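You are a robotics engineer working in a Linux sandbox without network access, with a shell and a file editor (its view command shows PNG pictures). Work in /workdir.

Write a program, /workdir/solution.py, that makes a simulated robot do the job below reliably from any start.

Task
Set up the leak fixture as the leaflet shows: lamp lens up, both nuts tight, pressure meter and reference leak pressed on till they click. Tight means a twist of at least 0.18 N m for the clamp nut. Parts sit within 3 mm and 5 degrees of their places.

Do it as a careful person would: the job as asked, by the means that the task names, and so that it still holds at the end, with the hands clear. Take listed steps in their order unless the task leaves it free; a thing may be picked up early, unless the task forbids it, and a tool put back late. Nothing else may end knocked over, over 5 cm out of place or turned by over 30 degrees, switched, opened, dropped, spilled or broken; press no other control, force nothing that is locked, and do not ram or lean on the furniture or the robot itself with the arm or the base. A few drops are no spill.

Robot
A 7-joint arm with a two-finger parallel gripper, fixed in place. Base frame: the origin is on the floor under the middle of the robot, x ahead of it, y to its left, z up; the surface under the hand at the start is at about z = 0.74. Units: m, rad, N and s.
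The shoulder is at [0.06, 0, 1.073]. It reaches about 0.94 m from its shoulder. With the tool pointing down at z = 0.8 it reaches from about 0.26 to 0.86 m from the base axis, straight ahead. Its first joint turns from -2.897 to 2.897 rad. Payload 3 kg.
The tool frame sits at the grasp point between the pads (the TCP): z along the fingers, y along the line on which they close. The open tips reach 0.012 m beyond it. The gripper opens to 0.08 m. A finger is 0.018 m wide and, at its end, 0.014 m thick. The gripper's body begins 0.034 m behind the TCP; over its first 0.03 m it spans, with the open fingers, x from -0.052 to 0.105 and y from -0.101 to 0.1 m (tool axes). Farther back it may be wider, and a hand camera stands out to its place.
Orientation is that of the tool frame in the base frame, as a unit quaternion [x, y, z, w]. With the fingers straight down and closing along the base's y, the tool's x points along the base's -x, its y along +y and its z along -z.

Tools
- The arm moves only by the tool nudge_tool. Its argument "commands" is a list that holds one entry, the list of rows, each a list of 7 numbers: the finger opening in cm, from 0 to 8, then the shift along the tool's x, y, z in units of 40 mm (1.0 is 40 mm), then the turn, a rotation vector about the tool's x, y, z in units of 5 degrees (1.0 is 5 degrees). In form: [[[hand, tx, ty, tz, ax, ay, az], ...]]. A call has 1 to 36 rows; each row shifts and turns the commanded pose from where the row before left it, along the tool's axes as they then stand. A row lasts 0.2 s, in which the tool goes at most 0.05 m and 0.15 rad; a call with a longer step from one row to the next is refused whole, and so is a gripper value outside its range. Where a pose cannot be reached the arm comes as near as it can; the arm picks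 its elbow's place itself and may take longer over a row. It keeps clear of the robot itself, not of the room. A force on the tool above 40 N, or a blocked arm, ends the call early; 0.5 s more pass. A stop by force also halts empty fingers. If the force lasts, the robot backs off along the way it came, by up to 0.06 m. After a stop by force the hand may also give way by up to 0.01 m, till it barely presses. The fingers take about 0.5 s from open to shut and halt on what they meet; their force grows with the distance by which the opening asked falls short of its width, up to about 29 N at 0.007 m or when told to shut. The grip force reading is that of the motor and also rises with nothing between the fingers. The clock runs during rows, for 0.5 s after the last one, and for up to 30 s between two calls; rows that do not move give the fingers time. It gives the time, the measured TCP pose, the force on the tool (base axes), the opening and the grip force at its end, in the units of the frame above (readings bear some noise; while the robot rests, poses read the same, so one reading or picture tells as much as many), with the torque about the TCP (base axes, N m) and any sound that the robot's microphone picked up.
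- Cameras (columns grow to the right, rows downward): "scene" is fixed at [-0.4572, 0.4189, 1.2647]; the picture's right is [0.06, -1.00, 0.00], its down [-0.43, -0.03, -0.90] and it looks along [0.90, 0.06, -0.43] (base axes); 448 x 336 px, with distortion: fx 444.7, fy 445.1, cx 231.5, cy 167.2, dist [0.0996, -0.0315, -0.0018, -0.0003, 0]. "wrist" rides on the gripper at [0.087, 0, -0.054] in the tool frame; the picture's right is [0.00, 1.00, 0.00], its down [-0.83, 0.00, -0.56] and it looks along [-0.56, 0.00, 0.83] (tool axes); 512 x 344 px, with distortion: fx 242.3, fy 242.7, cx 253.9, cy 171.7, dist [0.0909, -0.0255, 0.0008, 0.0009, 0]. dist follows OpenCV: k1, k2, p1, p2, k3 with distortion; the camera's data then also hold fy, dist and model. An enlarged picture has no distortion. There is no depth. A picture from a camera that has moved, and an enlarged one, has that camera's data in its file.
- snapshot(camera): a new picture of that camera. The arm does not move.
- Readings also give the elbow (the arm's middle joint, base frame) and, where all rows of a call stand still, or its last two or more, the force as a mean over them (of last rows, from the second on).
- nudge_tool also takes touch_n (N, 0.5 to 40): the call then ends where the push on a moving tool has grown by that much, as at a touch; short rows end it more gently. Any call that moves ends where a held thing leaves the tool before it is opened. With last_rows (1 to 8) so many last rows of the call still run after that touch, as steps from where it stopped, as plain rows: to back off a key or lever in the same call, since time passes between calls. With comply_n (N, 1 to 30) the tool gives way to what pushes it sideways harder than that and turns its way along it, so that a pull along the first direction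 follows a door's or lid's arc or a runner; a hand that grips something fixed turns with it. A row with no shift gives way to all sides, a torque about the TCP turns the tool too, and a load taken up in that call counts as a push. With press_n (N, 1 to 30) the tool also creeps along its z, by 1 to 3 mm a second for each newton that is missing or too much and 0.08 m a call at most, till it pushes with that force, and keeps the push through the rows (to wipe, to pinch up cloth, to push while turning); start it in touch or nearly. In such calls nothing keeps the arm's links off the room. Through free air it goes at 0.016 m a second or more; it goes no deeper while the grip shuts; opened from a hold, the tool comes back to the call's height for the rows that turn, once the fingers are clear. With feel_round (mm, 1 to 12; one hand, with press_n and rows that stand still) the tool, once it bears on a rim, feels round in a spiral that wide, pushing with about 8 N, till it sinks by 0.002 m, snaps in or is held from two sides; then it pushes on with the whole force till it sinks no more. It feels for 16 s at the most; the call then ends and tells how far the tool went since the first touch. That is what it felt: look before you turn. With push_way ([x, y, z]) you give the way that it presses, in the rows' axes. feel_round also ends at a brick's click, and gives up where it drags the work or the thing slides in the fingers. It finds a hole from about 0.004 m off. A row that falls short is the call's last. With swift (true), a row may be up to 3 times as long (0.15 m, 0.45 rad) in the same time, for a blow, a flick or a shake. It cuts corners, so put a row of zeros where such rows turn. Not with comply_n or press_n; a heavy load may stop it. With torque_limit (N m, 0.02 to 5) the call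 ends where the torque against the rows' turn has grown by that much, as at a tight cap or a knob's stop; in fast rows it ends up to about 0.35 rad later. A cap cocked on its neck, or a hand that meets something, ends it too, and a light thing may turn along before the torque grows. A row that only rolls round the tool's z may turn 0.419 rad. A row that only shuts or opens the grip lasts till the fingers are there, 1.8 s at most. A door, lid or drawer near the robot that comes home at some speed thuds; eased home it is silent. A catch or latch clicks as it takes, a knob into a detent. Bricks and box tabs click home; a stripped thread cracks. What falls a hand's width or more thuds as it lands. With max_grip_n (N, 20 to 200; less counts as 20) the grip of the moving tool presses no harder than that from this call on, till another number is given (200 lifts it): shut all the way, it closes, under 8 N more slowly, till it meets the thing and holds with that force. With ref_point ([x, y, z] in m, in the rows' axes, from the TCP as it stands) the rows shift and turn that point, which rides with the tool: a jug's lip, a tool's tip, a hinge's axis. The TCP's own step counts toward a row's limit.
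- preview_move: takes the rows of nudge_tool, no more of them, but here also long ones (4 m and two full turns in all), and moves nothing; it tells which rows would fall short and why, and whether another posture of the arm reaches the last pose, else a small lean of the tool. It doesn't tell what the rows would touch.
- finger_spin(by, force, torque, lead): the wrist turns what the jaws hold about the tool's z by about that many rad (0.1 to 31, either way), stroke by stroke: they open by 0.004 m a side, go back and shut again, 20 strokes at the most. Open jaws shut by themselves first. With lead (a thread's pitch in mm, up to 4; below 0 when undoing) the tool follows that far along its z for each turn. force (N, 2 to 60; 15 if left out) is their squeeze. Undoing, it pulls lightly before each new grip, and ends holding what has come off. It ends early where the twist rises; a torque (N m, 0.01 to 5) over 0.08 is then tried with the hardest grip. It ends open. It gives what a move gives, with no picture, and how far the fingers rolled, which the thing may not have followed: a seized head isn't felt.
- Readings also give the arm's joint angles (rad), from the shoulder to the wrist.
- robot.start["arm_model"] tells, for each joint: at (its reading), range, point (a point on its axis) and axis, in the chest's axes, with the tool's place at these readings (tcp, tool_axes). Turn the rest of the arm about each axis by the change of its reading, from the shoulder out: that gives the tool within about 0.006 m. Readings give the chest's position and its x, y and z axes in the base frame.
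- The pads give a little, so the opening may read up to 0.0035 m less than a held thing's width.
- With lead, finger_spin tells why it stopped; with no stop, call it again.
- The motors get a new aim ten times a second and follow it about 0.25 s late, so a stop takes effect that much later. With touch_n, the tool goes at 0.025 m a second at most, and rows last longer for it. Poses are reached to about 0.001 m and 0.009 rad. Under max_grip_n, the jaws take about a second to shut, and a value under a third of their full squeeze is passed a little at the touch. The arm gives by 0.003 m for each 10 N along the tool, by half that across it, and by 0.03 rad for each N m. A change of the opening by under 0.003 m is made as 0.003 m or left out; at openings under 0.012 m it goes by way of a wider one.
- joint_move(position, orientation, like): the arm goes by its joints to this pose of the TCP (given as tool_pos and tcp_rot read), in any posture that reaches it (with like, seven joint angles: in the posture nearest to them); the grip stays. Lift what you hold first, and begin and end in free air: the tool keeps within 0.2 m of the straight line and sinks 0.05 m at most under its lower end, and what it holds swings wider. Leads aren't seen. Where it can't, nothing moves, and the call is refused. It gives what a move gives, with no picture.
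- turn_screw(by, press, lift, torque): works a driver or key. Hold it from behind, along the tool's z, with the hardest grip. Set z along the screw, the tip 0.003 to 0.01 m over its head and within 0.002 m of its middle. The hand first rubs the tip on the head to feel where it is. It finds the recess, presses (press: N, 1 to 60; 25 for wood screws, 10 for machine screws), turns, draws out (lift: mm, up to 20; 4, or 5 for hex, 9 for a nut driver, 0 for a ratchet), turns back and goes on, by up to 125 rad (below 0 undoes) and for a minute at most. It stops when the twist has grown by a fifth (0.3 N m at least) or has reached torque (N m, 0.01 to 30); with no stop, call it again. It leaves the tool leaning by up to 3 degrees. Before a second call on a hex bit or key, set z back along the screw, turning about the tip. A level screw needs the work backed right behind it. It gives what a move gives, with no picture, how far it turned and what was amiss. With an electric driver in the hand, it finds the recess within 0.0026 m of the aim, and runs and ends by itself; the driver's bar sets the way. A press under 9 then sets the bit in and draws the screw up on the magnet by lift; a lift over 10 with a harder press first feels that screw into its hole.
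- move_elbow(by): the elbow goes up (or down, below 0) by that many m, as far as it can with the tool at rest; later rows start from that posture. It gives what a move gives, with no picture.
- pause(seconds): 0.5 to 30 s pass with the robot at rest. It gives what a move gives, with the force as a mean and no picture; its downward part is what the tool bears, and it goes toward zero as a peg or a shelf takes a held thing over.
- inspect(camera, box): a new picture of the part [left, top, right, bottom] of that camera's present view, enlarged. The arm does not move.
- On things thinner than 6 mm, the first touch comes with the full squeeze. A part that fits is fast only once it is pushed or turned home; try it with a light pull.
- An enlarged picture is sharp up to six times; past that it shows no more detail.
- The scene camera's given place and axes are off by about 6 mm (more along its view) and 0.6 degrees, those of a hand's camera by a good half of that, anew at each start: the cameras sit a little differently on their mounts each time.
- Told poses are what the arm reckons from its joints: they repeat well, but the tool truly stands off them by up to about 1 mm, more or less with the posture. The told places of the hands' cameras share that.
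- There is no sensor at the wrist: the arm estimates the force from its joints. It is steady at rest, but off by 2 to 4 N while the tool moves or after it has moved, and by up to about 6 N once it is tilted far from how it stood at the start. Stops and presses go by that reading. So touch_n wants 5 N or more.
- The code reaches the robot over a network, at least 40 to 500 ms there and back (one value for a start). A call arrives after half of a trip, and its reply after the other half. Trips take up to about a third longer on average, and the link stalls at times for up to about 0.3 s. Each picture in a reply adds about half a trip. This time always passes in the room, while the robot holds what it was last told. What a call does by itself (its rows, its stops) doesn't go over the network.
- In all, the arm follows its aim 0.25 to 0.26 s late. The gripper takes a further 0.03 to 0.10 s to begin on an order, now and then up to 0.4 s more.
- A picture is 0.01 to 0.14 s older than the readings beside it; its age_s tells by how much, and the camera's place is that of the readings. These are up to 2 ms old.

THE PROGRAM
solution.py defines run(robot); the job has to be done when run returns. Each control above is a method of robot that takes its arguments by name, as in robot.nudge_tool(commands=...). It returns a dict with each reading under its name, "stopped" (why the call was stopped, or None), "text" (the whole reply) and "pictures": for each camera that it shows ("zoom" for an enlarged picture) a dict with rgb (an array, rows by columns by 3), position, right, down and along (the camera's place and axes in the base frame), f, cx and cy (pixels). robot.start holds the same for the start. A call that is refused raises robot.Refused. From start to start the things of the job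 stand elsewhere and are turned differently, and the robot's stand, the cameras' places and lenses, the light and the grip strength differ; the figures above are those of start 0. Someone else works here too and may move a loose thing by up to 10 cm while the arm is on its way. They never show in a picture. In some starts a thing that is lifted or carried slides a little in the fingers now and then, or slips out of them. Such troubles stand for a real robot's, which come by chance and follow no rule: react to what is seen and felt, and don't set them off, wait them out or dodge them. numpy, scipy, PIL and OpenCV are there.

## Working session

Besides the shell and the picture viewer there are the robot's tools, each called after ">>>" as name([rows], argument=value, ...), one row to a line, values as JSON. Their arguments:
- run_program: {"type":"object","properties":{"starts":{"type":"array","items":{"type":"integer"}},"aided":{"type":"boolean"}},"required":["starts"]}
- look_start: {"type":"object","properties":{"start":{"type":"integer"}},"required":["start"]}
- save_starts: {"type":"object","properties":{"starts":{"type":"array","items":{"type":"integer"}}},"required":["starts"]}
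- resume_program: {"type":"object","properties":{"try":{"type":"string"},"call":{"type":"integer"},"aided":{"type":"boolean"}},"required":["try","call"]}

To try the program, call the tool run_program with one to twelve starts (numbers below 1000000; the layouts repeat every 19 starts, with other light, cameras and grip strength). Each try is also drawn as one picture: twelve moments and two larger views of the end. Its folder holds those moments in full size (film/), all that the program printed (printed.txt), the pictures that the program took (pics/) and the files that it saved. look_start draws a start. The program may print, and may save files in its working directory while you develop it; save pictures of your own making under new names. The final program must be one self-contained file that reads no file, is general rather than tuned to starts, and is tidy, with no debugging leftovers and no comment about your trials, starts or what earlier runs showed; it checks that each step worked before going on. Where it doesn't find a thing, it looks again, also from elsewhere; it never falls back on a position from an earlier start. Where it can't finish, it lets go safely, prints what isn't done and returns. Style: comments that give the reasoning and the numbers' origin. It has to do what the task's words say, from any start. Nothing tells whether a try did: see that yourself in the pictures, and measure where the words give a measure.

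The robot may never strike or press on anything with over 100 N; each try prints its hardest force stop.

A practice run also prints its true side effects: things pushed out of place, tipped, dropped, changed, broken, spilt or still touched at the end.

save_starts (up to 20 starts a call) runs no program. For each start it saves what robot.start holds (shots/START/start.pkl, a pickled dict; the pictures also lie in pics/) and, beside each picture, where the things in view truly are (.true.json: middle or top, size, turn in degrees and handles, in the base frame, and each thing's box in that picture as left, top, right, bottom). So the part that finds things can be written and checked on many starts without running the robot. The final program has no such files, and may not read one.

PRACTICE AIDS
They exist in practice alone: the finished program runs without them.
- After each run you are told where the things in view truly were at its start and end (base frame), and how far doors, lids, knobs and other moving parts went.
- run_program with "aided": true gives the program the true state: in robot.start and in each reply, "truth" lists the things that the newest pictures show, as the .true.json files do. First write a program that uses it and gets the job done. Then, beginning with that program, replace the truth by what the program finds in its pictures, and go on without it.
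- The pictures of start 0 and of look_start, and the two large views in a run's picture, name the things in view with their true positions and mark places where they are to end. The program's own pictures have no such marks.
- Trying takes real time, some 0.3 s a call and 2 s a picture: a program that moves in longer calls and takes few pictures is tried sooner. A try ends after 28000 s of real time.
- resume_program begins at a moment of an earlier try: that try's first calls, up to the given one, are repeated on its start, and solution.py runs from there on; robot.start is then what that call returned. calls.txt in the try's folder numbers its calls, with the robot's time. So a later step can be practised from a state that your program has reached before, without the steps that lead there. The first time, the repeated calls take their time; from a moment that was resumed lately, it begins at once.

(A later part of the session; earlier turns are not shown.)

```bash
cd /workdir && cat src/f_bench.py src/g_plan.py
```

```text
# ---------------------------------------------------------------------------
# The bench: what stands where, and how to get about among it.
# ---------------------------------------------------------------------------

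TABLE = 740.0   # from the robot's description; the fixture's outline refines it
FLOOR = 50.0    # travel at least this high: it clears any loose part, wherever it has been moved
MARGIN = 12.0   # and this far from everything known
SURE = 0.55     # the share of an outline that has to lie on edges ...
CERTAIN = 0.78  # ... and the share that only the right thing, in the right pose, comes up to


@dataclass(eq=False)
class Thing:
    kind: Kind
    pose: np.ndarray
    rest: np.ndarray  # how it rests on the mat; None in the hand and on the fixture
    place: object = None  # once it has been fitted

    def solids(self):
        return placed(self.kind.solids, self.pose)

    def middle(self):
        return self.solids()[0].pose[:3, 3]


class Bench:
    def __init__(self, arm):
        self.arm = arm
        self.table = TABLE
        self.fixture = self.leaflet = self.rest = None
        self.things = []
        self.views = []       # whole views from above, to tell where the mat is bare
        self.last_seen = None  # where a part was when it went missing

    # -- keeping clear

    def solids(self, but=None):
        fixed = ((FIXTURE, self.fixture), (LEAFLET, self.leaflet), (REST, self.rest))
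        return ([solid for solids, pose in fixed if pose is not None for solid in placed(solids, pose)]
                + [solid for thing in self.things if thing is not but for solid in thing.solids()])

    def hand_solids(self, tool):
        wrist = shift(*apply(tool, [0, 0, -207]))
        back = unit(np.cross(tool[:3, 2], np.cross(self.arm.shoulder - wrist[:3, 3], tool[:3, 2])))
        wrist[:3, :3] = np.stack([back, np.cross(tool[:3, 2], back), tool[:3, 2]], 1)
        return placed(HAND, tool) + placed(WRIST, wrist)

    def over_table(self, solids):
        return min(solid.points()[:, 2].min() for solid in solids) - self.table

    def room(self, tool, narrow, wide, thing, play=0.0):
        """The clearance of a hand that takes or lets go of a thing. The fingers, whose size is known
        closely, count 5 mm more, may come close to the mat, and may stop short by `play`."""
        others = self.solids(but=thing)
        fingers = placed([Solid(*box) for box in finger_boxes(narrow, wide)], raised(tool, play))
        body = self.hand_solids(tool)
        return min(clearance(body, others, 15.0), self.over_table(body), clearance(fingers, others, 10.0) + 5,
                   15.0 if self.over_table(fingers) > 0.5 else 0.0)

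    def travel(self, goal, load=(), but=None, pace=32.0):
        """Go up, across as low as is safe, and down. `load` is the held solids in the tool frame."""
        arm = self.arm
        path = arm.between(arm.aim, goal, 15.0)
        others = self.solids(but)
        fingers = [Solid(*box) for box in finger_boxes(min(arm.opening, arm.jaws or 80), max(arm.opening, arm.jaws))]
        lifts = []
        for row in path:
            moving = self.hand_solids(joined(row)) + placed([*fingers, *load], joined(row))
            lift = max(0.0, FLOOR - self.over_table(moving))
            while lift < 300 and clearance(placed(moving, shift(z=lift)), others, MARGIN) < MARGIN:
                lift += 10.0
            lifts.append(lift)
        # Hold each height for a step on either side, and ramp between heights at 45 degrees.
        steps = np.abs(np.subtract.outer(range(len(path)), range(len(path))))
        across = path.copy()
        across[:, 2] = np.max(path[:, 2] + lifts - 15.0 * (steps - 1).clip(0), axis=1)
        across[:, 2] = np.maximum(across[:, 2], path[:, 2])
        log('travel', np.round(across[::4, 2] - self.table).astype(int)) if across[:, 2].min() < 1000 else 0  #D
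        if not arm.follow(np.vstack([path[:1], across, path[-1:]]), pace):
            raise Trouble('the arm was stopped on its way')

    # -- finding things

    def station(self, outward, radius, height=430.0):
        """A pose from which the camera looks down on the mat, the fingers out of the way on the far side."""
        attitude = hand(outward, -12)
        eye = self.arm.shoulder * [1, 1, 0] + radius * heading(outward) + (self.table + height) * UP
        return shift(*(eye - (attitude @ self.arm.camera)[:3, 3])) @ attitude

    def find_fixture(self):
        """Go over the middle of the mat as the scene camera shows it, and look round from there."""
        arm = self.arm
        rows, columns = arm.robot.start['pictures']['scene']['rgb'].shape[:2]
        scene = Picture(arm.robot.inspect(camera='scene', box=[0, 0, columns, rows])['pictures']['zoom'])
        mat, ways = colours(scene)['mat'], np.arange(-120, 121, 5)
        foot = arm.shoulder * [1, 1, 0] + self.table * UP
        weights = [share(scene, mat, foot + np.outer(range(450, 850, 20), heading(way))) + 1e-6 for way in ways]
        middle = np.average(ways, weights=weights)
        calibrated = False
        for aside, radius in ((0, 420), (0, 530), (25, 530), (-25, 530), (50, 500), (-50, 500)):
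            arm.jaws = 80.0 if calibrated else 50.0
            self.travel(self.station(middle + aside, radius))
            calibrated = calibrated or arm.calibrate()
            pose = spot_fixture(arm.look(), self.table) if calibrated else None
            if pose is not None:
                self.fixture = pose
                if self.gauge_fixture([5, 5, 5, 0, 0, 1.5]):
                    self.table = self.fixture[2, 3]
                    return
                self.fixture = None
        raise Failure('the base plate was not found')

    def gauge_fixture(self, slack, hiding=()):
        """Measure the fixture again from here. The arm's reckoning is off by up to half a degree,
        differently in each posture, so only a measure from close by is good for fitting a part."""
        picture = self.arm.look(surround(placed(FIXTURE[:1], self.fixture), 10))
        picture = picture.without([solid.grown(1.5) for thing in self.things for solid in thing.solids()])
        pose, score = fit(fixture_outline, [picture], self.fixture, slack, 3.0, self.fixture)
        dbg('fixture', six_of(inv(self.fixture) @ pose).round(2), round(score, 2))  #D
        if score < SURE:
            return False
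        for thing in self.things:
            if thing.place:
                thing.pose = pose @ inv(self.fixture) @ thing.pose
        self.fixture = pose
        return True

    def seat(self, place):
        """The ring, the lamp and the bell centre on the nest, which has 0.6 mm of play on its dowels."""
        pose = self.fixture @ place.seat
        for thing in self.things:
            if thing.kind is NEST and thing.place and place.kind in (RING, LAMP, BELL):
                pose[:2, 3] = thing.pose[:2, 3]
        return pose

    def count(self, kind):
        return sum(thing.kind is kind for thing in self.things)

    def missing(self):
        return [kind for kind in KINDS if self.count(kind) < (2 if kind is NUT else 1)]

    def forget(self, thing):
        self.things.remove(thing)
        self.last_seen = thing.middle()

    def survey(self, wanted):
        """Look over the mat, from more and more places, till these kinds of part have been found."""
        arm = self.arm
        out = arm.outward(self.fixture[:3, 3])
        stations = [(out + aside, radius, height) for aside, radius, height in (
            (0, 530, 430), (28, 530, 430), (-28, 530, 430), (0, 400, 430),
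            (-45, 460, 430), (-14, 620, 340), (14, 620, 340), (45, 460, 430))]
        if self.last_seen is not None:  # the camera looks 22 degrees outward
            stations.insert(0, (arm.outward(self.last_seen), np.clip(arm.radius(self.last_seen) - 130, 380, 620), 340))
        arm.jaws = 80.0
        for station in stations:
            self.travel(self.station(*station))
            self.views.append(arm.look())
            if self.leaflet is None or len(self.views) <= 3:
                pose, score = spot_leaflet(self.views, self.fixture)
                self.leaflet = pose if score > 0.4 else self.leaflet
            self.note(self.views[-1])
            if not set(wanted) & set(self.missing()) and self.leaflet is not None and len(self.views) >= 3:
                return

    def explore(self):
        if self.fixture is None:
            self.find_fixture()
        self.survey(KINDS)
        return True

    def loose(self, kind):
        """The parts of a kind that are still to be fitted."""
        if kind in self.missing():
            self.survey([kind])
        things = [thing for thing in self.things if thing.kind is kind and not thing.place]
        if not things:
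            raise Failure(f'the {kind.name} was not found')
        return things

    def note(self, wide):
        """Enlarge each patch of a whole view that no known thing explains, and see which part it is."""
        tried = []
        for kind in KINDS:
            view = wide.without([solid.grown(4) for solid in self.solids() if kind is not RING or not self.is_rest(solid)])
            masks = colours(view)
            for point in candidates(kind, view, masks, self.table):
                around = point + [(kind.span / 2 + 22) * heading(way) for way in range(0, 360, 20)]
                if (share(view, masks['mat'], around) > 0.25 and self.arm.radius(point) < 950
                        and not any(np.linalg.norm(point - other) < 15 for other in tried)):
                    self.identify(kind, point)
                    tried += [point] if 'grey' in kind.colours else []

    def is_rest(self, solid):
        return self.rest is not None and gap(solid.pose, self.rest) < 1e-6 and solid.rounding == 0

    def identify(self, kind, point):
        size = max(solid.half.max() for solid in kind.solids) + 28
        picture = self.arm.look(point + box_corners([[-size, -size, 0], [size, size, 35]]))
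        hiding = placed(FIXTURE, self.fixture) + [s for thing in self.things if thing.rest is None for s in thing.solids()]
        picture = picture.without([solid.grown(1) for solid in hiding if solid.distance(point[None]) < size])
        rivals = (LAMP, BELL, METER) if 'grey' in kind.colours else (kind,)
        found = [(*locate(rival, rest, picture, point, 18.0), rival, rest) for rival in rivals for rest in rival.rests]
        pose, score, kind, rest = max(found, key=lambda entry: entry[1])
        log('identify', [(k.name, round(float(s), 2)) for _, s, k, _ in found], six_of(pose @ inv(rest)).round(1))  #D
        if score < SURE:
            return
        same = sorted((thing for thing in self.things if thing.kind is kind and thing.rest is not None),
                      key=lambda thing: gap(thing.pose, pose))
        if same and (gap(same[0].pose, pose) < 15 or kind not in self.missing() and score > CERTAIN):
            same[0].pose, same[0].rest = pose, rest
        elif kind in self.missing():
            self.things.append(Thing(kind, pose, rest))
        if kind is RING:
            self.gauge_rest(picture, pose)

    def gauge_rest(self, picture, ring):
        """A ring that lies high is on its rest, which shows as a block that hides the mat."""
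        foot = shift(*ring[:2, 3], ring[2, 3] - REST_HEIGHT)
        if ring[2, 3] > self.table + REST_HEIGHT / 2 and (self.rest is None or not 6 < gap(self.rest, ring) < 20):
            points, covered = surround(REST, -1), ~colours(picture)['mat']
            poses = [foot @ turn(z=yaw) for yaw in range(0, 180, 2)]
            shares = np.array([share(picture, covered, apply(pose, points)) for pose in poses])
            self.rest = poses[gaussian_filter1d(shares, 2.0, mode='wrap').argmax()]
            log('rest', six_of(self.rest).round(1), shares.max().round(2))  #D

    def gauge(self, thing):
        """Measure a loose part from close by. If it isn't there any more, forget it and return False."""
        kind, before = thing.kind, thing.pose
        picture = self.arm.look(surround(thing.solids(), 16))
        if thing.rest is None:
            thing.pose, score = self.refit(thing, picture, [thing.pose])
        else:
            points, eye = surround(thing.solids(), 0)[::7], picture.camera[:3, 3]
            picture = picture.without([s.grown(1) for s in self.solids(but=thing)
                                       if hidden(points, eye, [s]).any() and not (kind is RING and self.is_rest(s))])
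            foot = thing.pose @ inv(thing.rest)
            yaws = bearing(foot[:3, 0]) + (np.arange(-10, 11, 2.0) if kind.period else np.zeros(1))
            found = [(*locate(kind, rest, picture, np.r_[foot[:2, 3], self.table], 14.0, yaws), rest) for rest in kind.rests]
            thing.pose, score, thing.rest = max(found, key=lambda entry: entry[1])
        dbg('gauge', kind.name, six_of(inv(before) @ thing.pose).round(1), round(score, 2))  #D
        if score < SURE:
            self.forget(thing)
        elif kind is RING and thing.rest is not None:
            self.gauge_rest(picture, thing.pose)
        return score >= SURE

    def refit(self, thing, picture, guesses):
        """The pose of a part on the fixture, from the best of some guesses, and its score."""
        kind = thing.kind
        outline = unhidden(kind.outline, guesses[0], self.solids(but=thing))
        if kind is NUT:
            guesses = [search(outline, [picture], [guess @ turn(z=yaw) for yaw in range(-10, 10, 2)],
                              grid(5, 0.5, UP, 0 * UP), 0.4) for guess in guesses]
        return max((fit(outline, [picture], guess, [2, 2, 3, 2, 2, 2 if kind.period else 0]) for guess in guesses),
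                   key=lambda entry: entry[1])

    def is_bare(self, points):
        """Whether a view from above has shown nothing but mat at these points."""
        return any(share(view, colours(view)['mat'], points) > 0.97 for view in self.views
                   if view.shows(view.project(points)).all())


# ---------------------------------------------------------------------------
# Choosing how to hold a part. The hand points straight down where it can, and
# leans to reach far, to stand up what lies, or to keep clear of something.
# ---------------------------------------------------------------------------

PAD = 8.0      # the pads bear from 5 to 11 mm beyond the TCP, and the tips touch at 13
SPARE = 14.0   # the jaws open this much wider than the part
DRAG = 12.0    # the ring is drawn this far over the side of its rest, to make room for the inner finger
PITCHES = (0, 15, 25, -15, -25, -35, -45)  # beyond these the camera or the black box meets the mat


@dataclass(eq=False)
class Place:
    name: str
    kind: Kind
    seat: np.ndarray   # in the fixture's frame
    lead: float        # this far above that, the part first meets its guides
    play: float = 0.0  # the fingers may stop short by this much, for it slides home by itself


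NUT_PLACES = (Place('nut on the blue side', NUT, shift(x=-POST_X, z=STUD_TOP - 9), 9.0),  # where the thread begins
              Place('nut on the red side', NUT, shift(x=POST_X, z=STUD_TOP - 9), 9.0))
PLACES = (Place('nest', NEST, shift(z=PLATE_TOP), DOWEL_TOP - PLATE_TOP),
          Place('seal ring', RING, shift(z=PLATE_TOP + NEST_DECK), NEST_TOP - NEST_DECK, 12.0),
          Place('lamp', LAMP, shift(z=PLATE_TOP + NEST_FLOOR), NEST_TOP - NEST_FLOOR, 10.0),
          Place('bell', BELL, shift(z=PLATE_TOP + NEST_DECK + RING_HEIGHT), 19.0),
          Place('bar', BAR, shift(z=BAR_SEAT), STUD_TOP - BAR_SEAT),
          *NUT_PLACES,
          Place('pressure meter', METER, shift(-PORT_X, PORT_Y, PORT_TOP), NIPPLE_TOP - PORT_TOP),
          Place('reference leak', LEAK, shift(PORT_X, PORT_Y, PORT_TOP), NIPPLE_TOP - PORT_TOP))


@dataclass(eq=False)
class Grip:
    tool: np.ndarray
    hold: np.ndarray  # the part's pose in the tool frame, once the jaws have shut on it
    opening: float
    family: tuple     # the grips of a family differ only by a turn that leaves the part looking the same
    cost: float
    skew: float = 0.0


def cheapest(options, judge):
    """Of pairs of cost and option, the one that costs least once `judge` has added to that."""
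    winner, least = None, np.inf
    for cost, option in sorted(options, key=lambda pair: pair[0]):
        if cost >= least:
            break
        cost += judge(option)
        if cost < least:
            winner, least = option, cost
    return winner, least


def dip(pitch):
    """How far the lowest corner of the fingers lies under the middle between the pads."""
    return 5 * np.cos(np.radians(pitch)) + 9 * np.sin(np.radians(abs(pitch)))


def ring_grips(ring):
    """One finger inside the wall and one outside: deep, with the wall drawn over free air, or just by the tips.
    Over free air the outer finger may also go lower than the inner one, which gives more reach."""
    for facing, side, pitch in itertools.product(range(0, 360, 15), (1, -1), PITCHES[:5]):
        wall = shift(*27.0 * side * hand(facing)[:3, 1])
        for height, roll, drag, cost in ((RING.waist, 0, DRAG, 0), (RING.waist, 12, DRAG, 8), (dip(pitch) + 0.6, 0, 0, 30)):
            tool = ring.pose @ wall @ shift(z=height) @ hand(facing, pitch) @ turn(x=side * roll) @ shift(z=-PAD)
            yield Grip(shift(*drag * unit((tool - ring.pose)[:3, 3] * [1, 1, 0])) @ tool, inv(tool) @ ring.pose, 13.0,
                       (side, pitch, roll, drag), cost + abs(pitch) / 3)


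def grips_of(thing, table, awry):
    """The ways to take a part. With `awry`, also those in which the jaws turn it as they shut."""
    kind, quarters = thing.kind, round(tilt_of(thing.pose) / 90)
    frame = thing.pose @ shift(z=kind.waist) @ turn(y=-90 * quarters)
    floor = max(table, surround(thing.solids(), 0)[:, 2].min() + NEST_DECK * (kind is NEST and quarters == 0))
    is_oblong = kind is BAR or quarters == 1
    most = (45 if kind is LEAK else 30) * (awry and is_oblong)
    for facing, pitch, skew in itertools.product((0, 180) if is_oblong else range(0, 360, 10), PITCHES,
                                                 range(-most, most + 1, 15)):
        opening = kind.width / np.cos(np.radians(skew)) + 18 * np.tan(np.radians(abs(skew))) + SPARE
        middle = raised(frame, max(0.0, floor + 1.7 + dip(pitch) - frame[2, 3]))
        attitude = hand(facing, pitch) @ shift(z=-PAD)
        if opening <= 80:
            yield Grip(middle @ turn(z=skew) @ attitude, inv(middle @ attitude) @ thing.pose, opening,
                       (pitch, facing % 180 if kind is NEST else facing * is_oblong), abs(pitch) / 3 + abs(skew) / 2, skew)


class Planner:
    def __init__(self, bench):
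        self.bench, self.arm = bench, bench.arm
        self.tried = []  # the poses of earlier grips: one that has to be made again has not served

    def staleness(self, tool):
        changes = [six_of(inv(other) @ tool) for other in self.tried]
        return 15 * sum(np.linalg.norm(change[:3]) < 10 and np.linalg.norm(change[3:]) < 12 for change in changes)

    def twist(self, tool):
        """It costs a little to turn the hand away from the middle of the last joint's range."""
        return abs(self.arm.split(tool)[6] - self.arm.outward(tool[:3, 3])) / 40

    def trouble(self, tool, thing, opening, play=0.0):
        """What a pose for taking or letting go costs in lack of room and in stretch."""
        joints = self.arm.posture(tool)
        room = -np.inf if joints is None else self.bench.room(tool, thing.kind.width, opening, thing, play)
        return 15 - room + 30 * max(0.0, 1.0 - joints[3]) if room > 5.5 else np.inf

    def delivery(self, thing, hold, place):
        """The turn about the upright with which a part so held best goes on its seat, or None, and its cost."""
        seat = raised(self.bench.seat(place), place.lead * (thing.kind is RING))
        others = self.bench.solids(but=thing)

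        def judge(yaw):
            tool = seat @ turn(z=yaw) @ inv(hold)
            cost = self.trouble(tool, thing, thing.kind.width + 10, place.play)
            if cost == np.inf:
                return cost
            points = apply(raised(seat, place.lead), surround(thing.kind.solids, 0)[::5])
            return cost + 30 * hidden(points, (raised(tool, place.lead) @ self.arm.camera)[:3, 3], others).mean()

        yaws = (0, 180) if thing.kind.period == 180 else range(0, 360, 8)
        return cheapest([(self.twist(seat @ turn(z=yaw) @ inv(hold)), yaw) for yaw in yaws], judge)

    def grip(self, thing, place=None):
        """The best way to take a part so that it can go straight to this place, or to take it at all."""
        deliveries = {}

        def judge(grip):
            if deliveries.get(grip.family) == np.inf:
                return np.inf
            cost = self.trouble(grip.tool, thing, grip.opening)
            if cost == np.inf or clearance(HAND, placed(thing.kind.solids, grip.hold), 5.0) < 5:
                return np.inf
            if grip.skew and clearance(placed(thing.kind.solids, grip.tool @ grip.hold),
                                       self.bench.solids(but=thing), 5.0) < 5:
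                return np.inf
            if place is not None and grip.family not in deliveries:
                deliveries[grip.family] = self.delivery(thing, grip.hold, place)[1]
            return cost + deliveries.get(grip.family, 0.0)

        grips = ring_grips(thing) if thing.kind is RING else grips_of(thing, self.bench.table, place is None)
        return cheapest([(grip.cost + self.twist(grip.tool) + self.staleness(grip.tool), grip) for grip in grips], judge)

    def draw(self, thing):
        """A pose with the shut fingertips on a part's top, and the shift that brings the part within reach."""
        out, others = self.arm.outward(thing.middle()), self.bench.solids(but=thing)
        top = np.r_[thing.middle()[:2], surround(thing.solids(), 0)[:, 2].max()] - 3 * heading(out)
        tools = [shift(*top + dip(pitch) * UP) @ hand(out + 180 * (pitch < 0) + aside, pitch) @ shift(z=-PAD)
                 for pitch in (25, -35, -45) for aside in (0, 15, -15)]
        tool = cheapest([(0, tool) for tool in tools], lambda tool: self.trouble(tool, thing, 0.0))[0]

        def judge(way):
            room = min(clearance(placed(thing.solids(), shift(*part * way)), others, 30.0) for part in (0.33, 0.67, 1))
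            return 30 - room + self.trouble(shift(*way) @ tool, thing, 0.0) if room > 4 else np.inf

        ways = [-length * heading(out + aside) for length in (40, 60, 80, 100) for aside in range(-45, 46, 15)]
        way = None if tool is None else cheapest([(self.arm.radius(top + way) / 2, way) for way in ways], judge)[0]
        if way is None:
            raise Failure(f'the {thing.kind.name} is out of reach')
        return tool, way

    def spare_spot(self, thing, hold, rest, place):
        """A pose on the bare mat in which the held part can be set down, and then taken as its place needs."""
        arm, bench, held = self.arm, self.bench, thing.pose
        size = max(solid.half.max() for solid in thing.kind.solids)
        disc = grid(size + 20, 10.0)
        out = arm.outward(bench.fixture[:3, 3])
        spots = [arm.shoulder * [1, 1, 0] + bench.table * UP + radius * heading(out + aside)
                 for radius in range(440, 701, 20) for aside in range(-40, 41, 3)]
        others = bench.solids(but=thing)
        spots = [spot for spot in spots if min(solid.distance(spot[None] + 10 * UP) for solid in others) > size + 45]
        # The way there is shorter, and lower, if it doesn't lead over the fixture.
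        plate = placed(FIXTURE, bench.fixture)[0]
        spots.sort(key=lambda spot: np.linalg.norm(spot - held[:3, 3])
                   + 200 * (plate.distance(np.linspace(spot, np.r_[held[:2, 3], spot[2]], 20)) < size))
        tried = []
        for spot in spots:
            if len(tried) > 12 or any(np.linalg.norm(spot - other) < 45 for other in tried) or not bench.is_bare(spot + disc):
                continue
            tried.append(spot)

            def judge(pose):
                cost = self.trouble(pose @ inv(hold), thing, thing.kind.width + 10, 4.0)
                if cost < np.inf and (thing.kind.period >= 180 or tilt_of(rest) > 45):
                    thing.pose = pose
                    cost += max(0.0, self.grip(thing, place)[1] - 25)
                    thing.pose = held
                return cost

            poses = [shift(*spot) @ turn(z=yaw) @ rest for yaw in range(0, 360, 30)]
            pose, cost = cheapest([(self.twist(pose @ inv(hold)), pose) for pose in poses], judge)
            if cost < 15:
                return pose
        raise Trouble(f'there is no room to set the {thing.kind.name} down')
```

```bash
cd /workdir && cat src/b_shapes.py src/b_solids.py
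```

```text
# ---------------------------------------------------------------------------
# Outlines. Each thing is described by the edges that a camera at `eye` (in the
# thing's own frame, z up from its foot) sees of it. An edge is a table with one
# row per point: place, tangent, outward direction, and the mix of red, green
# and blue that falls off outward across it. All sizes are measured on enlarged
# pictures from the calibrated hand camera, to about 0.2 mm.
# ---------------------------------------------------------------------------

LIGHT = np.array([0.33, 0.33, 0.33])
DARK = -LIGHT
RED = np.array([0.5, -0.5, 0.0])
BLUE = np.array([-0.5, 0.0, 0.5])
ORANGE = np.array([0.6, -0.3, -0.3])
YELLOW = np.array([0.4, 0.2, -0.6])
EITHER = np.zeros(3)  # any change of colour: the ground behind the edge varies
CLOSE = 220.0  # from farther off, edges under a millimetre apart run together

POST_X, STUD_TOP, BAR_SEAT = 70.0, 112.3, 80.6
PLATE_TOP, DOWEL_TOP = 20.0, 37.6
PORT_X, PORT_Y, PORT_TOP, NIPPLE_TOP = 80.0, -52.0, 28.0, 42.0
NEST_DECK, NEST_TOP, NEST_FLOOR = 25.4, 37.0, 14.0
RING_HEIGHT, REST_HEIGHT = 4.6, 13.4


def edge(points, tangents, outward, colour):
    return np.hstack(np.broadcast_arrays(points, tangents, outward, colour))


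def rim(radius, z, colour, eye, half=None, at=(0.0, 0.0), count=40):
    """A level circle, or its half that is 'near' to the eye or 'far' from it."""
    angles = np.linspace(0, 2 * np.pi, count, endpoint=False)
    outward = np.stack([np.cos(angles), np.sin(angles), 0 * angles], 1)
    points = radius * outward + [*at, z]
    rows = edge(points, np.cross(UP, outward), outward, colour)
    if half is None:
        return rows
    facing = np.sum(outward * unit((eye - points) * [1, 1, 0]), 1)
    return rows[facing > 0.15 if half == 'near' else facing < -0.15]


def line(a, b, outward, colour, count):
    a, b = np.array(a, float), np.array(b, float)
    return edge(a + np.linspace(0.07, 0.93, count)[:, None] * (b - a), unit(b - a), outward, colour)


def flanks(radius, low, high, colour, eye, at=(0.0, 0.0), count=8):
    """The two straight sides of a cylinder's silhouette."""
    toward = eye[:2] - at
    spread = np.degrees(np.arccos(min(radius / np.linalg.norm(toward), 1.0)))
    sides = [heading(bearing(toward) + way * spread) for way in (1, -1)]
    return np.vstack([line(radius * s + [*at, low], radius * s + [*at, high], s, colour, count) for s in sides])


def drum(radius, low, high, colour, eye, at=(0.0, 0.0), count=40):
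    """The two round ends of a cylinder's silhouette."""
    return np.vstack([rim(radius, low, colour, eye, 'near' if eye[2] > low else 'far', at, count),
                      rim(radius, high, colour, eye, 'far' if eye[2] > high else 'near', at, count)])


def block(x0, x1, y0, y1, low, high, colour, eye, spacing=6.0):
    """The level edges of a block's silhouette, and the top edges of the sides that face the eye."""
    corners = np.array([[x0, y0, 0], [x1, y0, 0], [x1, y1, 0], [x0, y1, 0]], float)
    rows = []
    for a, b in zip(corners, np.roll(corners, -1, 0)):
        outward = np.cross(unit(b - a), UP)
        count = max(5, int(np.linalg.norm(b - a) / spacing))
        facing = unit(eye - (a + b) / 2) @ outward
        z = UP * (low if facing > 0 else high)
        rows.append(line(a + z, b + z, outward, colour, count))
        if facing > 0.3:
            rows.append(line(a + UP * high, b + UP * high, outward, EITHER, count // 2))
    return np.vstack(rows)


def finger_outline(opening):
    """In the tool frame: the crisp edges of the pale fingers and their dark pads, from the pads' faces."""
    edges = (((8.22, 9.42, 12.0), (8.37, 9.37, -4.2), (0, -1, 0), LIGHT),
             ((8.2, 14.32, 10.5), (8.46, 14.32, -4.8), (0, 1, 0), LIGHT),
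             ((8.9, 7.99, -5.21), (-9.35, 7.97, -5.21), (0, -1, 0), LIGHT),
             ((8.57, 15.18, -4.61), (9.9, 25.04, -21.51), (0, 1, 0), LIGHT),
             ((-9.44, 7.75, -4.93), (-10.32, 13.04, -13.95), (0, -1, 0), LIGHT),
             ((6.5, 10.1, 12.03), (6.26, 13.59, 12.21), (0, 0, 1), LIGHT),
             ((-8.01, 2.0, -5.3), (-8.23, 8.0, -5.35), (-1, 0, 0), DARK))
    rows = np.vstack([line(a, b, outward, colour, 14) for a, b, outward, colour in edges])
    rows[:, 1] += opening / 2
    return np.vstack([rows, rows * ([1, -1, 1] * 3 + [1, 1, 1])])


def fixture_outline(eye):
    """Origin under the centre hole, x from the blue port to the red one, y toward the leaflet."""
    rows = [rim(2.85, PLATE_TOP, DARK, eye, count=12)]
    for side, colour in ((1, RED), (-1, BLUE)):
        rows += [drum(4.7, 20.6, 23.6, DARK, eye, at, 20) for at in ((side * 38, -66), (side * 100, 34))]
        rows.append(drum(10.63, 20.8, 27.35, colour, eye, (side * PORT_X, PORT_Y), 28))
    for a, b, outward in (((110, -77.7), (110, 44.1), (1, 0, 0)), ((-110, -77.7), (-110, 44.1), (-1, 0, 0)),
                          ((-110, -77.7), (110, -77.7), (0, -1, 0)), ((-110, 44.1), (110, 44.1), (0, 1, 0))):
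        if (eye - [*a, 0]) @ outward < 0:  # only the far edges stand clean against the mat
            rows.append(line([*a, PLATE_TOP], [*b, PLATE_TOP], outward, LIGHT, 14))
    return np.vstack(rows)


def leaflet_outline(eye):
    """The foot of the leaflet and the lowest part of its sides; z runs up the sheet."""
    return np.vstack([line((-210, 0, 0), (210, 0, 0), (0, 0, -1), LIGHT, 24)]
                     + [line((x, 0, 0), (x, 0, 80), (x / 210, 0, 0), LIGHT, 10) for x in (-210, 210)])


def nest_outline(eye):
    return np.vstack([block(-44, 44, -29, 29, 0.5, NEST_DECK, EITHER, eye), rim(21.9, 35.5, DARK, eye)]
                     + [rim(3.6, NEST_DECK, DARK, eye, at=(x, 0), count=16) for x in (-35, 35)])


def ring_outline(eye):
    return np.vstack([drum(29.4, 0.3, RING_HEIGHT, ORANGE, eye, count=48),
                      rim(25.4, RING_HEIGHT, -ORANGE, eye, 'near', count=48),
                      rim(25.4, 0.3, -ORANGE, eye, 'far', count=48)])


def lamp_outline(eye):
    return np.vstack([drum(20.8, 0.4, 33.6, EITHER, eye, count=28), rim(16.4, 32.8, LIGHT, eye, 'far'),
                      rim(16.4, 34.1, LIGHT, eye, 'near'), rim(5.0, 33.6, YELLOW, eye, count=20)])


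def bell_outline(eye):
    """The glass, which looks darker along its lowest 3.7 mm, and the steel boss on it."""
    rows = [rim(29.05, 3.7, EITHER, eye, 'near', count=48), rim(28.7, 25.2, EITHER, eye, 'far', count=48),
            flanks(29.05, 4, 24, EITHER, eye, count=4), rim(11.64, 29.45, EITHER, eye, 'far')]
    if np.linalg.norm(eye) < CLOSE:
        rows += [rim(radius, z, colour, eye, 'near', count=32) for radius, z, colour in (
            (29.05, 0.0, EITHER), (29.05, 25.1, EITHER), (11.6, 26.1, DARK), (11.15, 29.9, EITHER))]
    return np.vstack(rows)


def bar_outline(eye):
    return np.vstack([block(-85.9, 85.9, -12, 12, 0.4, 13.9, BLUE, eye)]
                     + [rim(5.75, 13.9, DARK, eye, at=(x, 0), count=24) for x in (-POST_X, POST_X)])


def nut_outline(eye):
    """18 teeth between radii 14.8 and 16.1 on a boss 6.4 high, and the bore."""
    corners = [(16.14, 14.84)[k % 2] * heading(10 * k) for k in range(37)]
    rows = [rim(4.23, 19.72, DARK, eye, count=32)]
    for a, b in zip(corners, corners[1:]):
        middle = (a + b) / 2
        facing = unit(middle) @ unit((eye - middle) * [1, 1, 0])
        if abs(facing) > 0.35:
            z = 6.4 if facing > 0 else 19.35
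            rows.append(edge((middle + UP * z)[None], unit(b - a), np.cross(unit(b - a), UP), YELLOW))
    return np.vstack(rows)


def meter_outline(eye):
    """The white dial, its black hub and the steel case. The blue foot is left out: it merges with its port."""
    rows = [rim(16.94, 39.6, LIGHT, eye, count=48), rim(1.77, 39.7, DARK, eye, count=16), rim(18.8, 24.1, EITHER, eye, 'near')]
    if np.linalg.norm(eye) < CLOSE:
        rows += [rim(17.8, 39.2, DARK, eye, 'near'), rim(18.9, 38.3, EITHER, eye, 'near')]
    return np.vstack(rows)


def leak_outline(eye):
    """z runs from the socket's mouth to the brass tip. Seen end on, the mouth merges with its port."""
    steepness = (eye[2] - 40) / np.linalg.norm(eye[:2])
    end_on = steepness > 2
    shoulder = (10.4, 39.1) if abs(steepness) > 1 else (9.5, 40.0)  # the two edges of a chamfer
    rows = [rim(*shoulder, RED, eye, 'far' if steepness > 0 else 'near')]
    if eye[2] > 60 and np.linalg.norm(eye) < CLOSE:  # the tip, the shoulder, and the groove between the halves
        rows += [rim(5.95, 43.1, -RED, eye, None if end_on else 'near'), rim(10.45, 38.9, EITHER, eye, 'near'),
                 rim(10.45, 19.0, LIGHT, eye, 'near', count=60), rim(11.0, 18.8, DARK, eye, 'near', count=60)]
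    if not end_on:
        rows += [flanks(11.0, 1, 18, RED, eye, count=10), flanks(10.5, 20, 39, RED, eye, count=10),
                 rim(11.0, 0.5, RED, eye, 'near' if eye[2] > 0 else 'far')]
    return np.vstack(rows)


# ---------------------------------------------------------------------------
# Solids, for keeping clear of things, and the table of parts.
# ---------------------------------------------------------------------------

class Solid:
    """A box or an upright cylinder, with points every 5 mm along its edges."""

    def __init__(self, low, high, is_round=False, pose=np.eye(4)):
        low, high = np.array(low, float), np.array(high, float)
        self.pose, self.half = pose @ shift(*(low + high) / 2), np.abs(high - low) / 2
        self.rounding = self.half[0] if is_round else 0.0
        if is_round:
            plan = np.array([heading(angle) for angle in range(0, 360, 30)]) * self.half
        else:
            plan = np.array([[1, 1, 0], [-1, 1, 0], [-1, -1, 0], [1, -1, 0]]) * self.half
        foot, top = plan - UP * self.half, plan + UP * self.half
        ends = [*zip(foot, top), *zip(foot, np.roll(foot, 1, 0)), *zip(top, np.roll(top, 1, 0))]
        self.cloud = np.vstack([np.linspace(a, b, int(np.linalg.norm(b - a) / 5) + 2)[:-1] for a, b in ends])

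    def at(self, pose):
        other = copy.copy(self)
        other.pose = pose @ self.pose
        return other

    def points(self):
        return apply(self.pose, self.cloud)

    def grown(self, margin):
        return apply(self.pose, self.cloud * (1 + margin / self.half))

    def distances(self, points):
        """Below zero inside."""
        beyond = np.abs((points - self.pose[:3, 3]) @ self.pose[:3, :3]) - self.half
        side = np.hypot((beyond[..., 0] + self.rounding).clip(0), (beyond[..., 1] + self.rounding).clip(0))
        side += np.minimum(beyond[..., :2].max(-1) + self.rounding, 0) - self.rounding
        return np.hypot(side.clip(0), beyond[..., 2].clip(0)) + np.minimum(np.maximum(side, beyond[..., 2]), 0)

    def distance(self, points):
        return self.distances(points).min()


def cylinder(radius, low, high, x=0.0, y=0.0, pose=np.eye(4)):
    return Solid((x - radius, y - radius, low), (x + radius, y + radius, high), True, pose)


def placed(solids, pose):
    return [solid.at(pose) for solid in solids]


def surround(solids, margin):
    return np.vstack([solid.grown(margin) for solid in solids])


def clearance(moving, standing, enough):
    """The least distance between two sets of solids, told up to `enough`."""
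    least = enough
    for a, b in itertools.product(moving, standing):
        if np.linalg.norm(a.pose[:3, 3] - b.pose[:3, 3]) < np.linalg.norm(a.half) + np.linalg.norm(b.half) + least:
            least = min(least, a.distance(b.points()), b.distance(a.points()))
    return least


def hidden(points, eye, solids):
    """For each point, whether one of the solids stands within 120 mm of it on the way to the eye."""
    reach = np.minimum(np.geomspace(2.5, 120, 30), np.linalg.norm(eye - points, axis=1)[:, None])
    rays = points[:, None] + reach[..., None] * unit(eye - points)[:, None]
    near = [solid for solid in solids if solid.distance(points) < 120]
    return np.any([solid.distances(rays).min(1) < 0 for solid in near] + [np.zeros(len(points), bool)], 0)


def unhidden(outline, pose, solids):
    """The outline of a thing at about this pose, less what the solids hide of it."""
    solids = placed([solid for solid in solids if solid.distance(pose[None, :3, 3]) < 150], inv(pose))

    def seen(eye):
        rows = outline(eye)
        return rows[~hidden(rows[:, :3], eye, solids)]
    return seen


def finger_boxes(narrow, wide):
    """The room that the fingers take between two openings, as pairs of corners in the tool frame."""
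    boxes = []
    for side in (1, -1):
        boxes.append([[-9, side * narrow / 2, -7], [9, side * (wide / 2 + 14.5), 12]])
        boxes.append([[-11, side * (narrow / 2 + 8), -36], [11, side * (wide / 2 + 26), -5]])
    return np.sort(np.array(boxes, float), axis=1)


# In the tool frame, measured on the scene camera's pictures: the gripper's body, the black box on
# it, the camera and its stalk, and the last link.
HAND = [Solid((-22, -101, -60), (22, 101, -34)), Solid((-33, -103, -105), (33, 103, -60)),
        Solid((-52, -18, -82), (-28, 18, -41)),
        Solid((-15, -14, -28), (15, 14, 1), pose=shift(86.7, 0, -53.3) @ turn(y=-34.2)),
        Solid((-31, -10, -9), (31, 10, 9), pose=shift(55, 0, -80) @ turn(y=-20)),
        cylinder(62, -260, -105)]
# The two links of the wrist, about the point 207 mm behind the TCP; x points back toward the shoulder.
WRIST = [cylinder(60, -135, 135, pose=shift(x=88) @ turn(x=90))]

FIXTURE = [Solid((-110, -78, 0), (110, 44, PLATE_TOP)), Solid((-7, 44, 3), (7, 62, 17))]
for _side in (1, -1):
    FIXTURE += [cylinder(9, PLATE_TOP, BAR_SEAT, _side * POST_X), cylinder(5, BAR_SEAT, STUD_TOP, _side * POST_X),
                cylinder(3, PLATE_TOP, DOWEL_TOP, _side * 35),
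                cylinder(11, PLATE_TOP, PORT_TOP, _side * PORT_X, PORT_Y),
                cylinder(4.5, PORT_TOP, NIPPLE_TOP, _side * PORT_X, PORT_Y)]
LEAFLET, LEAFLET_LEAN = [Solid((-212, 0, 0), (212, 10, 295))], 25.0
REST = [Solid((-35, -15, 0), (35, 15, REST_HEIGHT))]


@dataclass(eq=False)
class Kind:
    name: str
    outline: object
    solids: list
    colours: tuple   # what shows of it from above ...
    area: float      # ... over about so many mm^2
    level: float     # ... at about this height over the mat
    period: float    # it looks the same after this turn about the upright; 0 if it is round
    rests: tuple     # the poses in which it may be found, from the point on the mat under its middle
    span: float      # its least width seen from above
    width: float     # between the pads
    waist: float     # the pads' middle along its z


UPRIGHT = np.eye(4)
# A waist leaves the fingertips 2 mm over whatever is beside the part when it is home; only the lamp is
# held deeper, and slides the last of the way. The nest is held by its collar, the soft ring by its wall.
NEST = Kind('nest', nest_outline, [Solid((-44, -29, 0), (44, 29, NEST_DECK)), cylinder(24.9, NEST_DECK, NEST_TOP)],
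            ('cream',), 5100, 15, 180, (UPRIGHT,), 50, 49.8, 32.5)
RING = Kind('seal ring', ring_outline, [cylinder(29.4, 0, RING_HEIGHT)],
            ('orange',), 700, 16, 0, (shift(z=REST_HEIGHT), UPRIGHT), 59, 4.0, 1.5)
LAMP = Kind('lamp', lamp_outline, [cylinder(20.9, 0, 34)],
            ('grey', 'black', 'cream'), 1400, 19, 0, (UPRIGHT,), 42, 41.8, 25.0)
BELL = Kind('bell', bell_outline, [cylinder(29, 0, 24.6), cylinder(12, 24.6, 30)],
            ('grey',), 2600, 14, 0, (UPRIGHT,), 58, 58.0, 13.0)
BAR = Kind('bar', bar_outline, [Solid((-86, -12, 0), (86, 12, 14))], ('blue',), 4000, 7, 180, (UPRIGHT,), 24, 24.0, 7.0)
NUT = Kind('nut', nut_outline, [cylinder(15.9, 0, 20)], ('yellow',), 750, 13, 20, (UPRIGHT,), 32, 31.5, 11.0)
METER = Kind('pressure meter', meter_outline, [cylinder(11, 0, 22), cylinder(19, 22, 39)],
             ('grey',), 1100, 34, 0, (UPRIGHT,), 38, 38.0, 28.0)
LEAK = Kind('reference leak', leak_outline, [cylinder(11, 0, 44)],
            ('red',), 850, 11, 360, (shift(-20, 0, 11.3) @ turn(y=91.3),), 21, 21.5, 21.0)
KINDS = (NEST, RING, LAMP, BELL, BAR, NUT, METER, LEAK)
```

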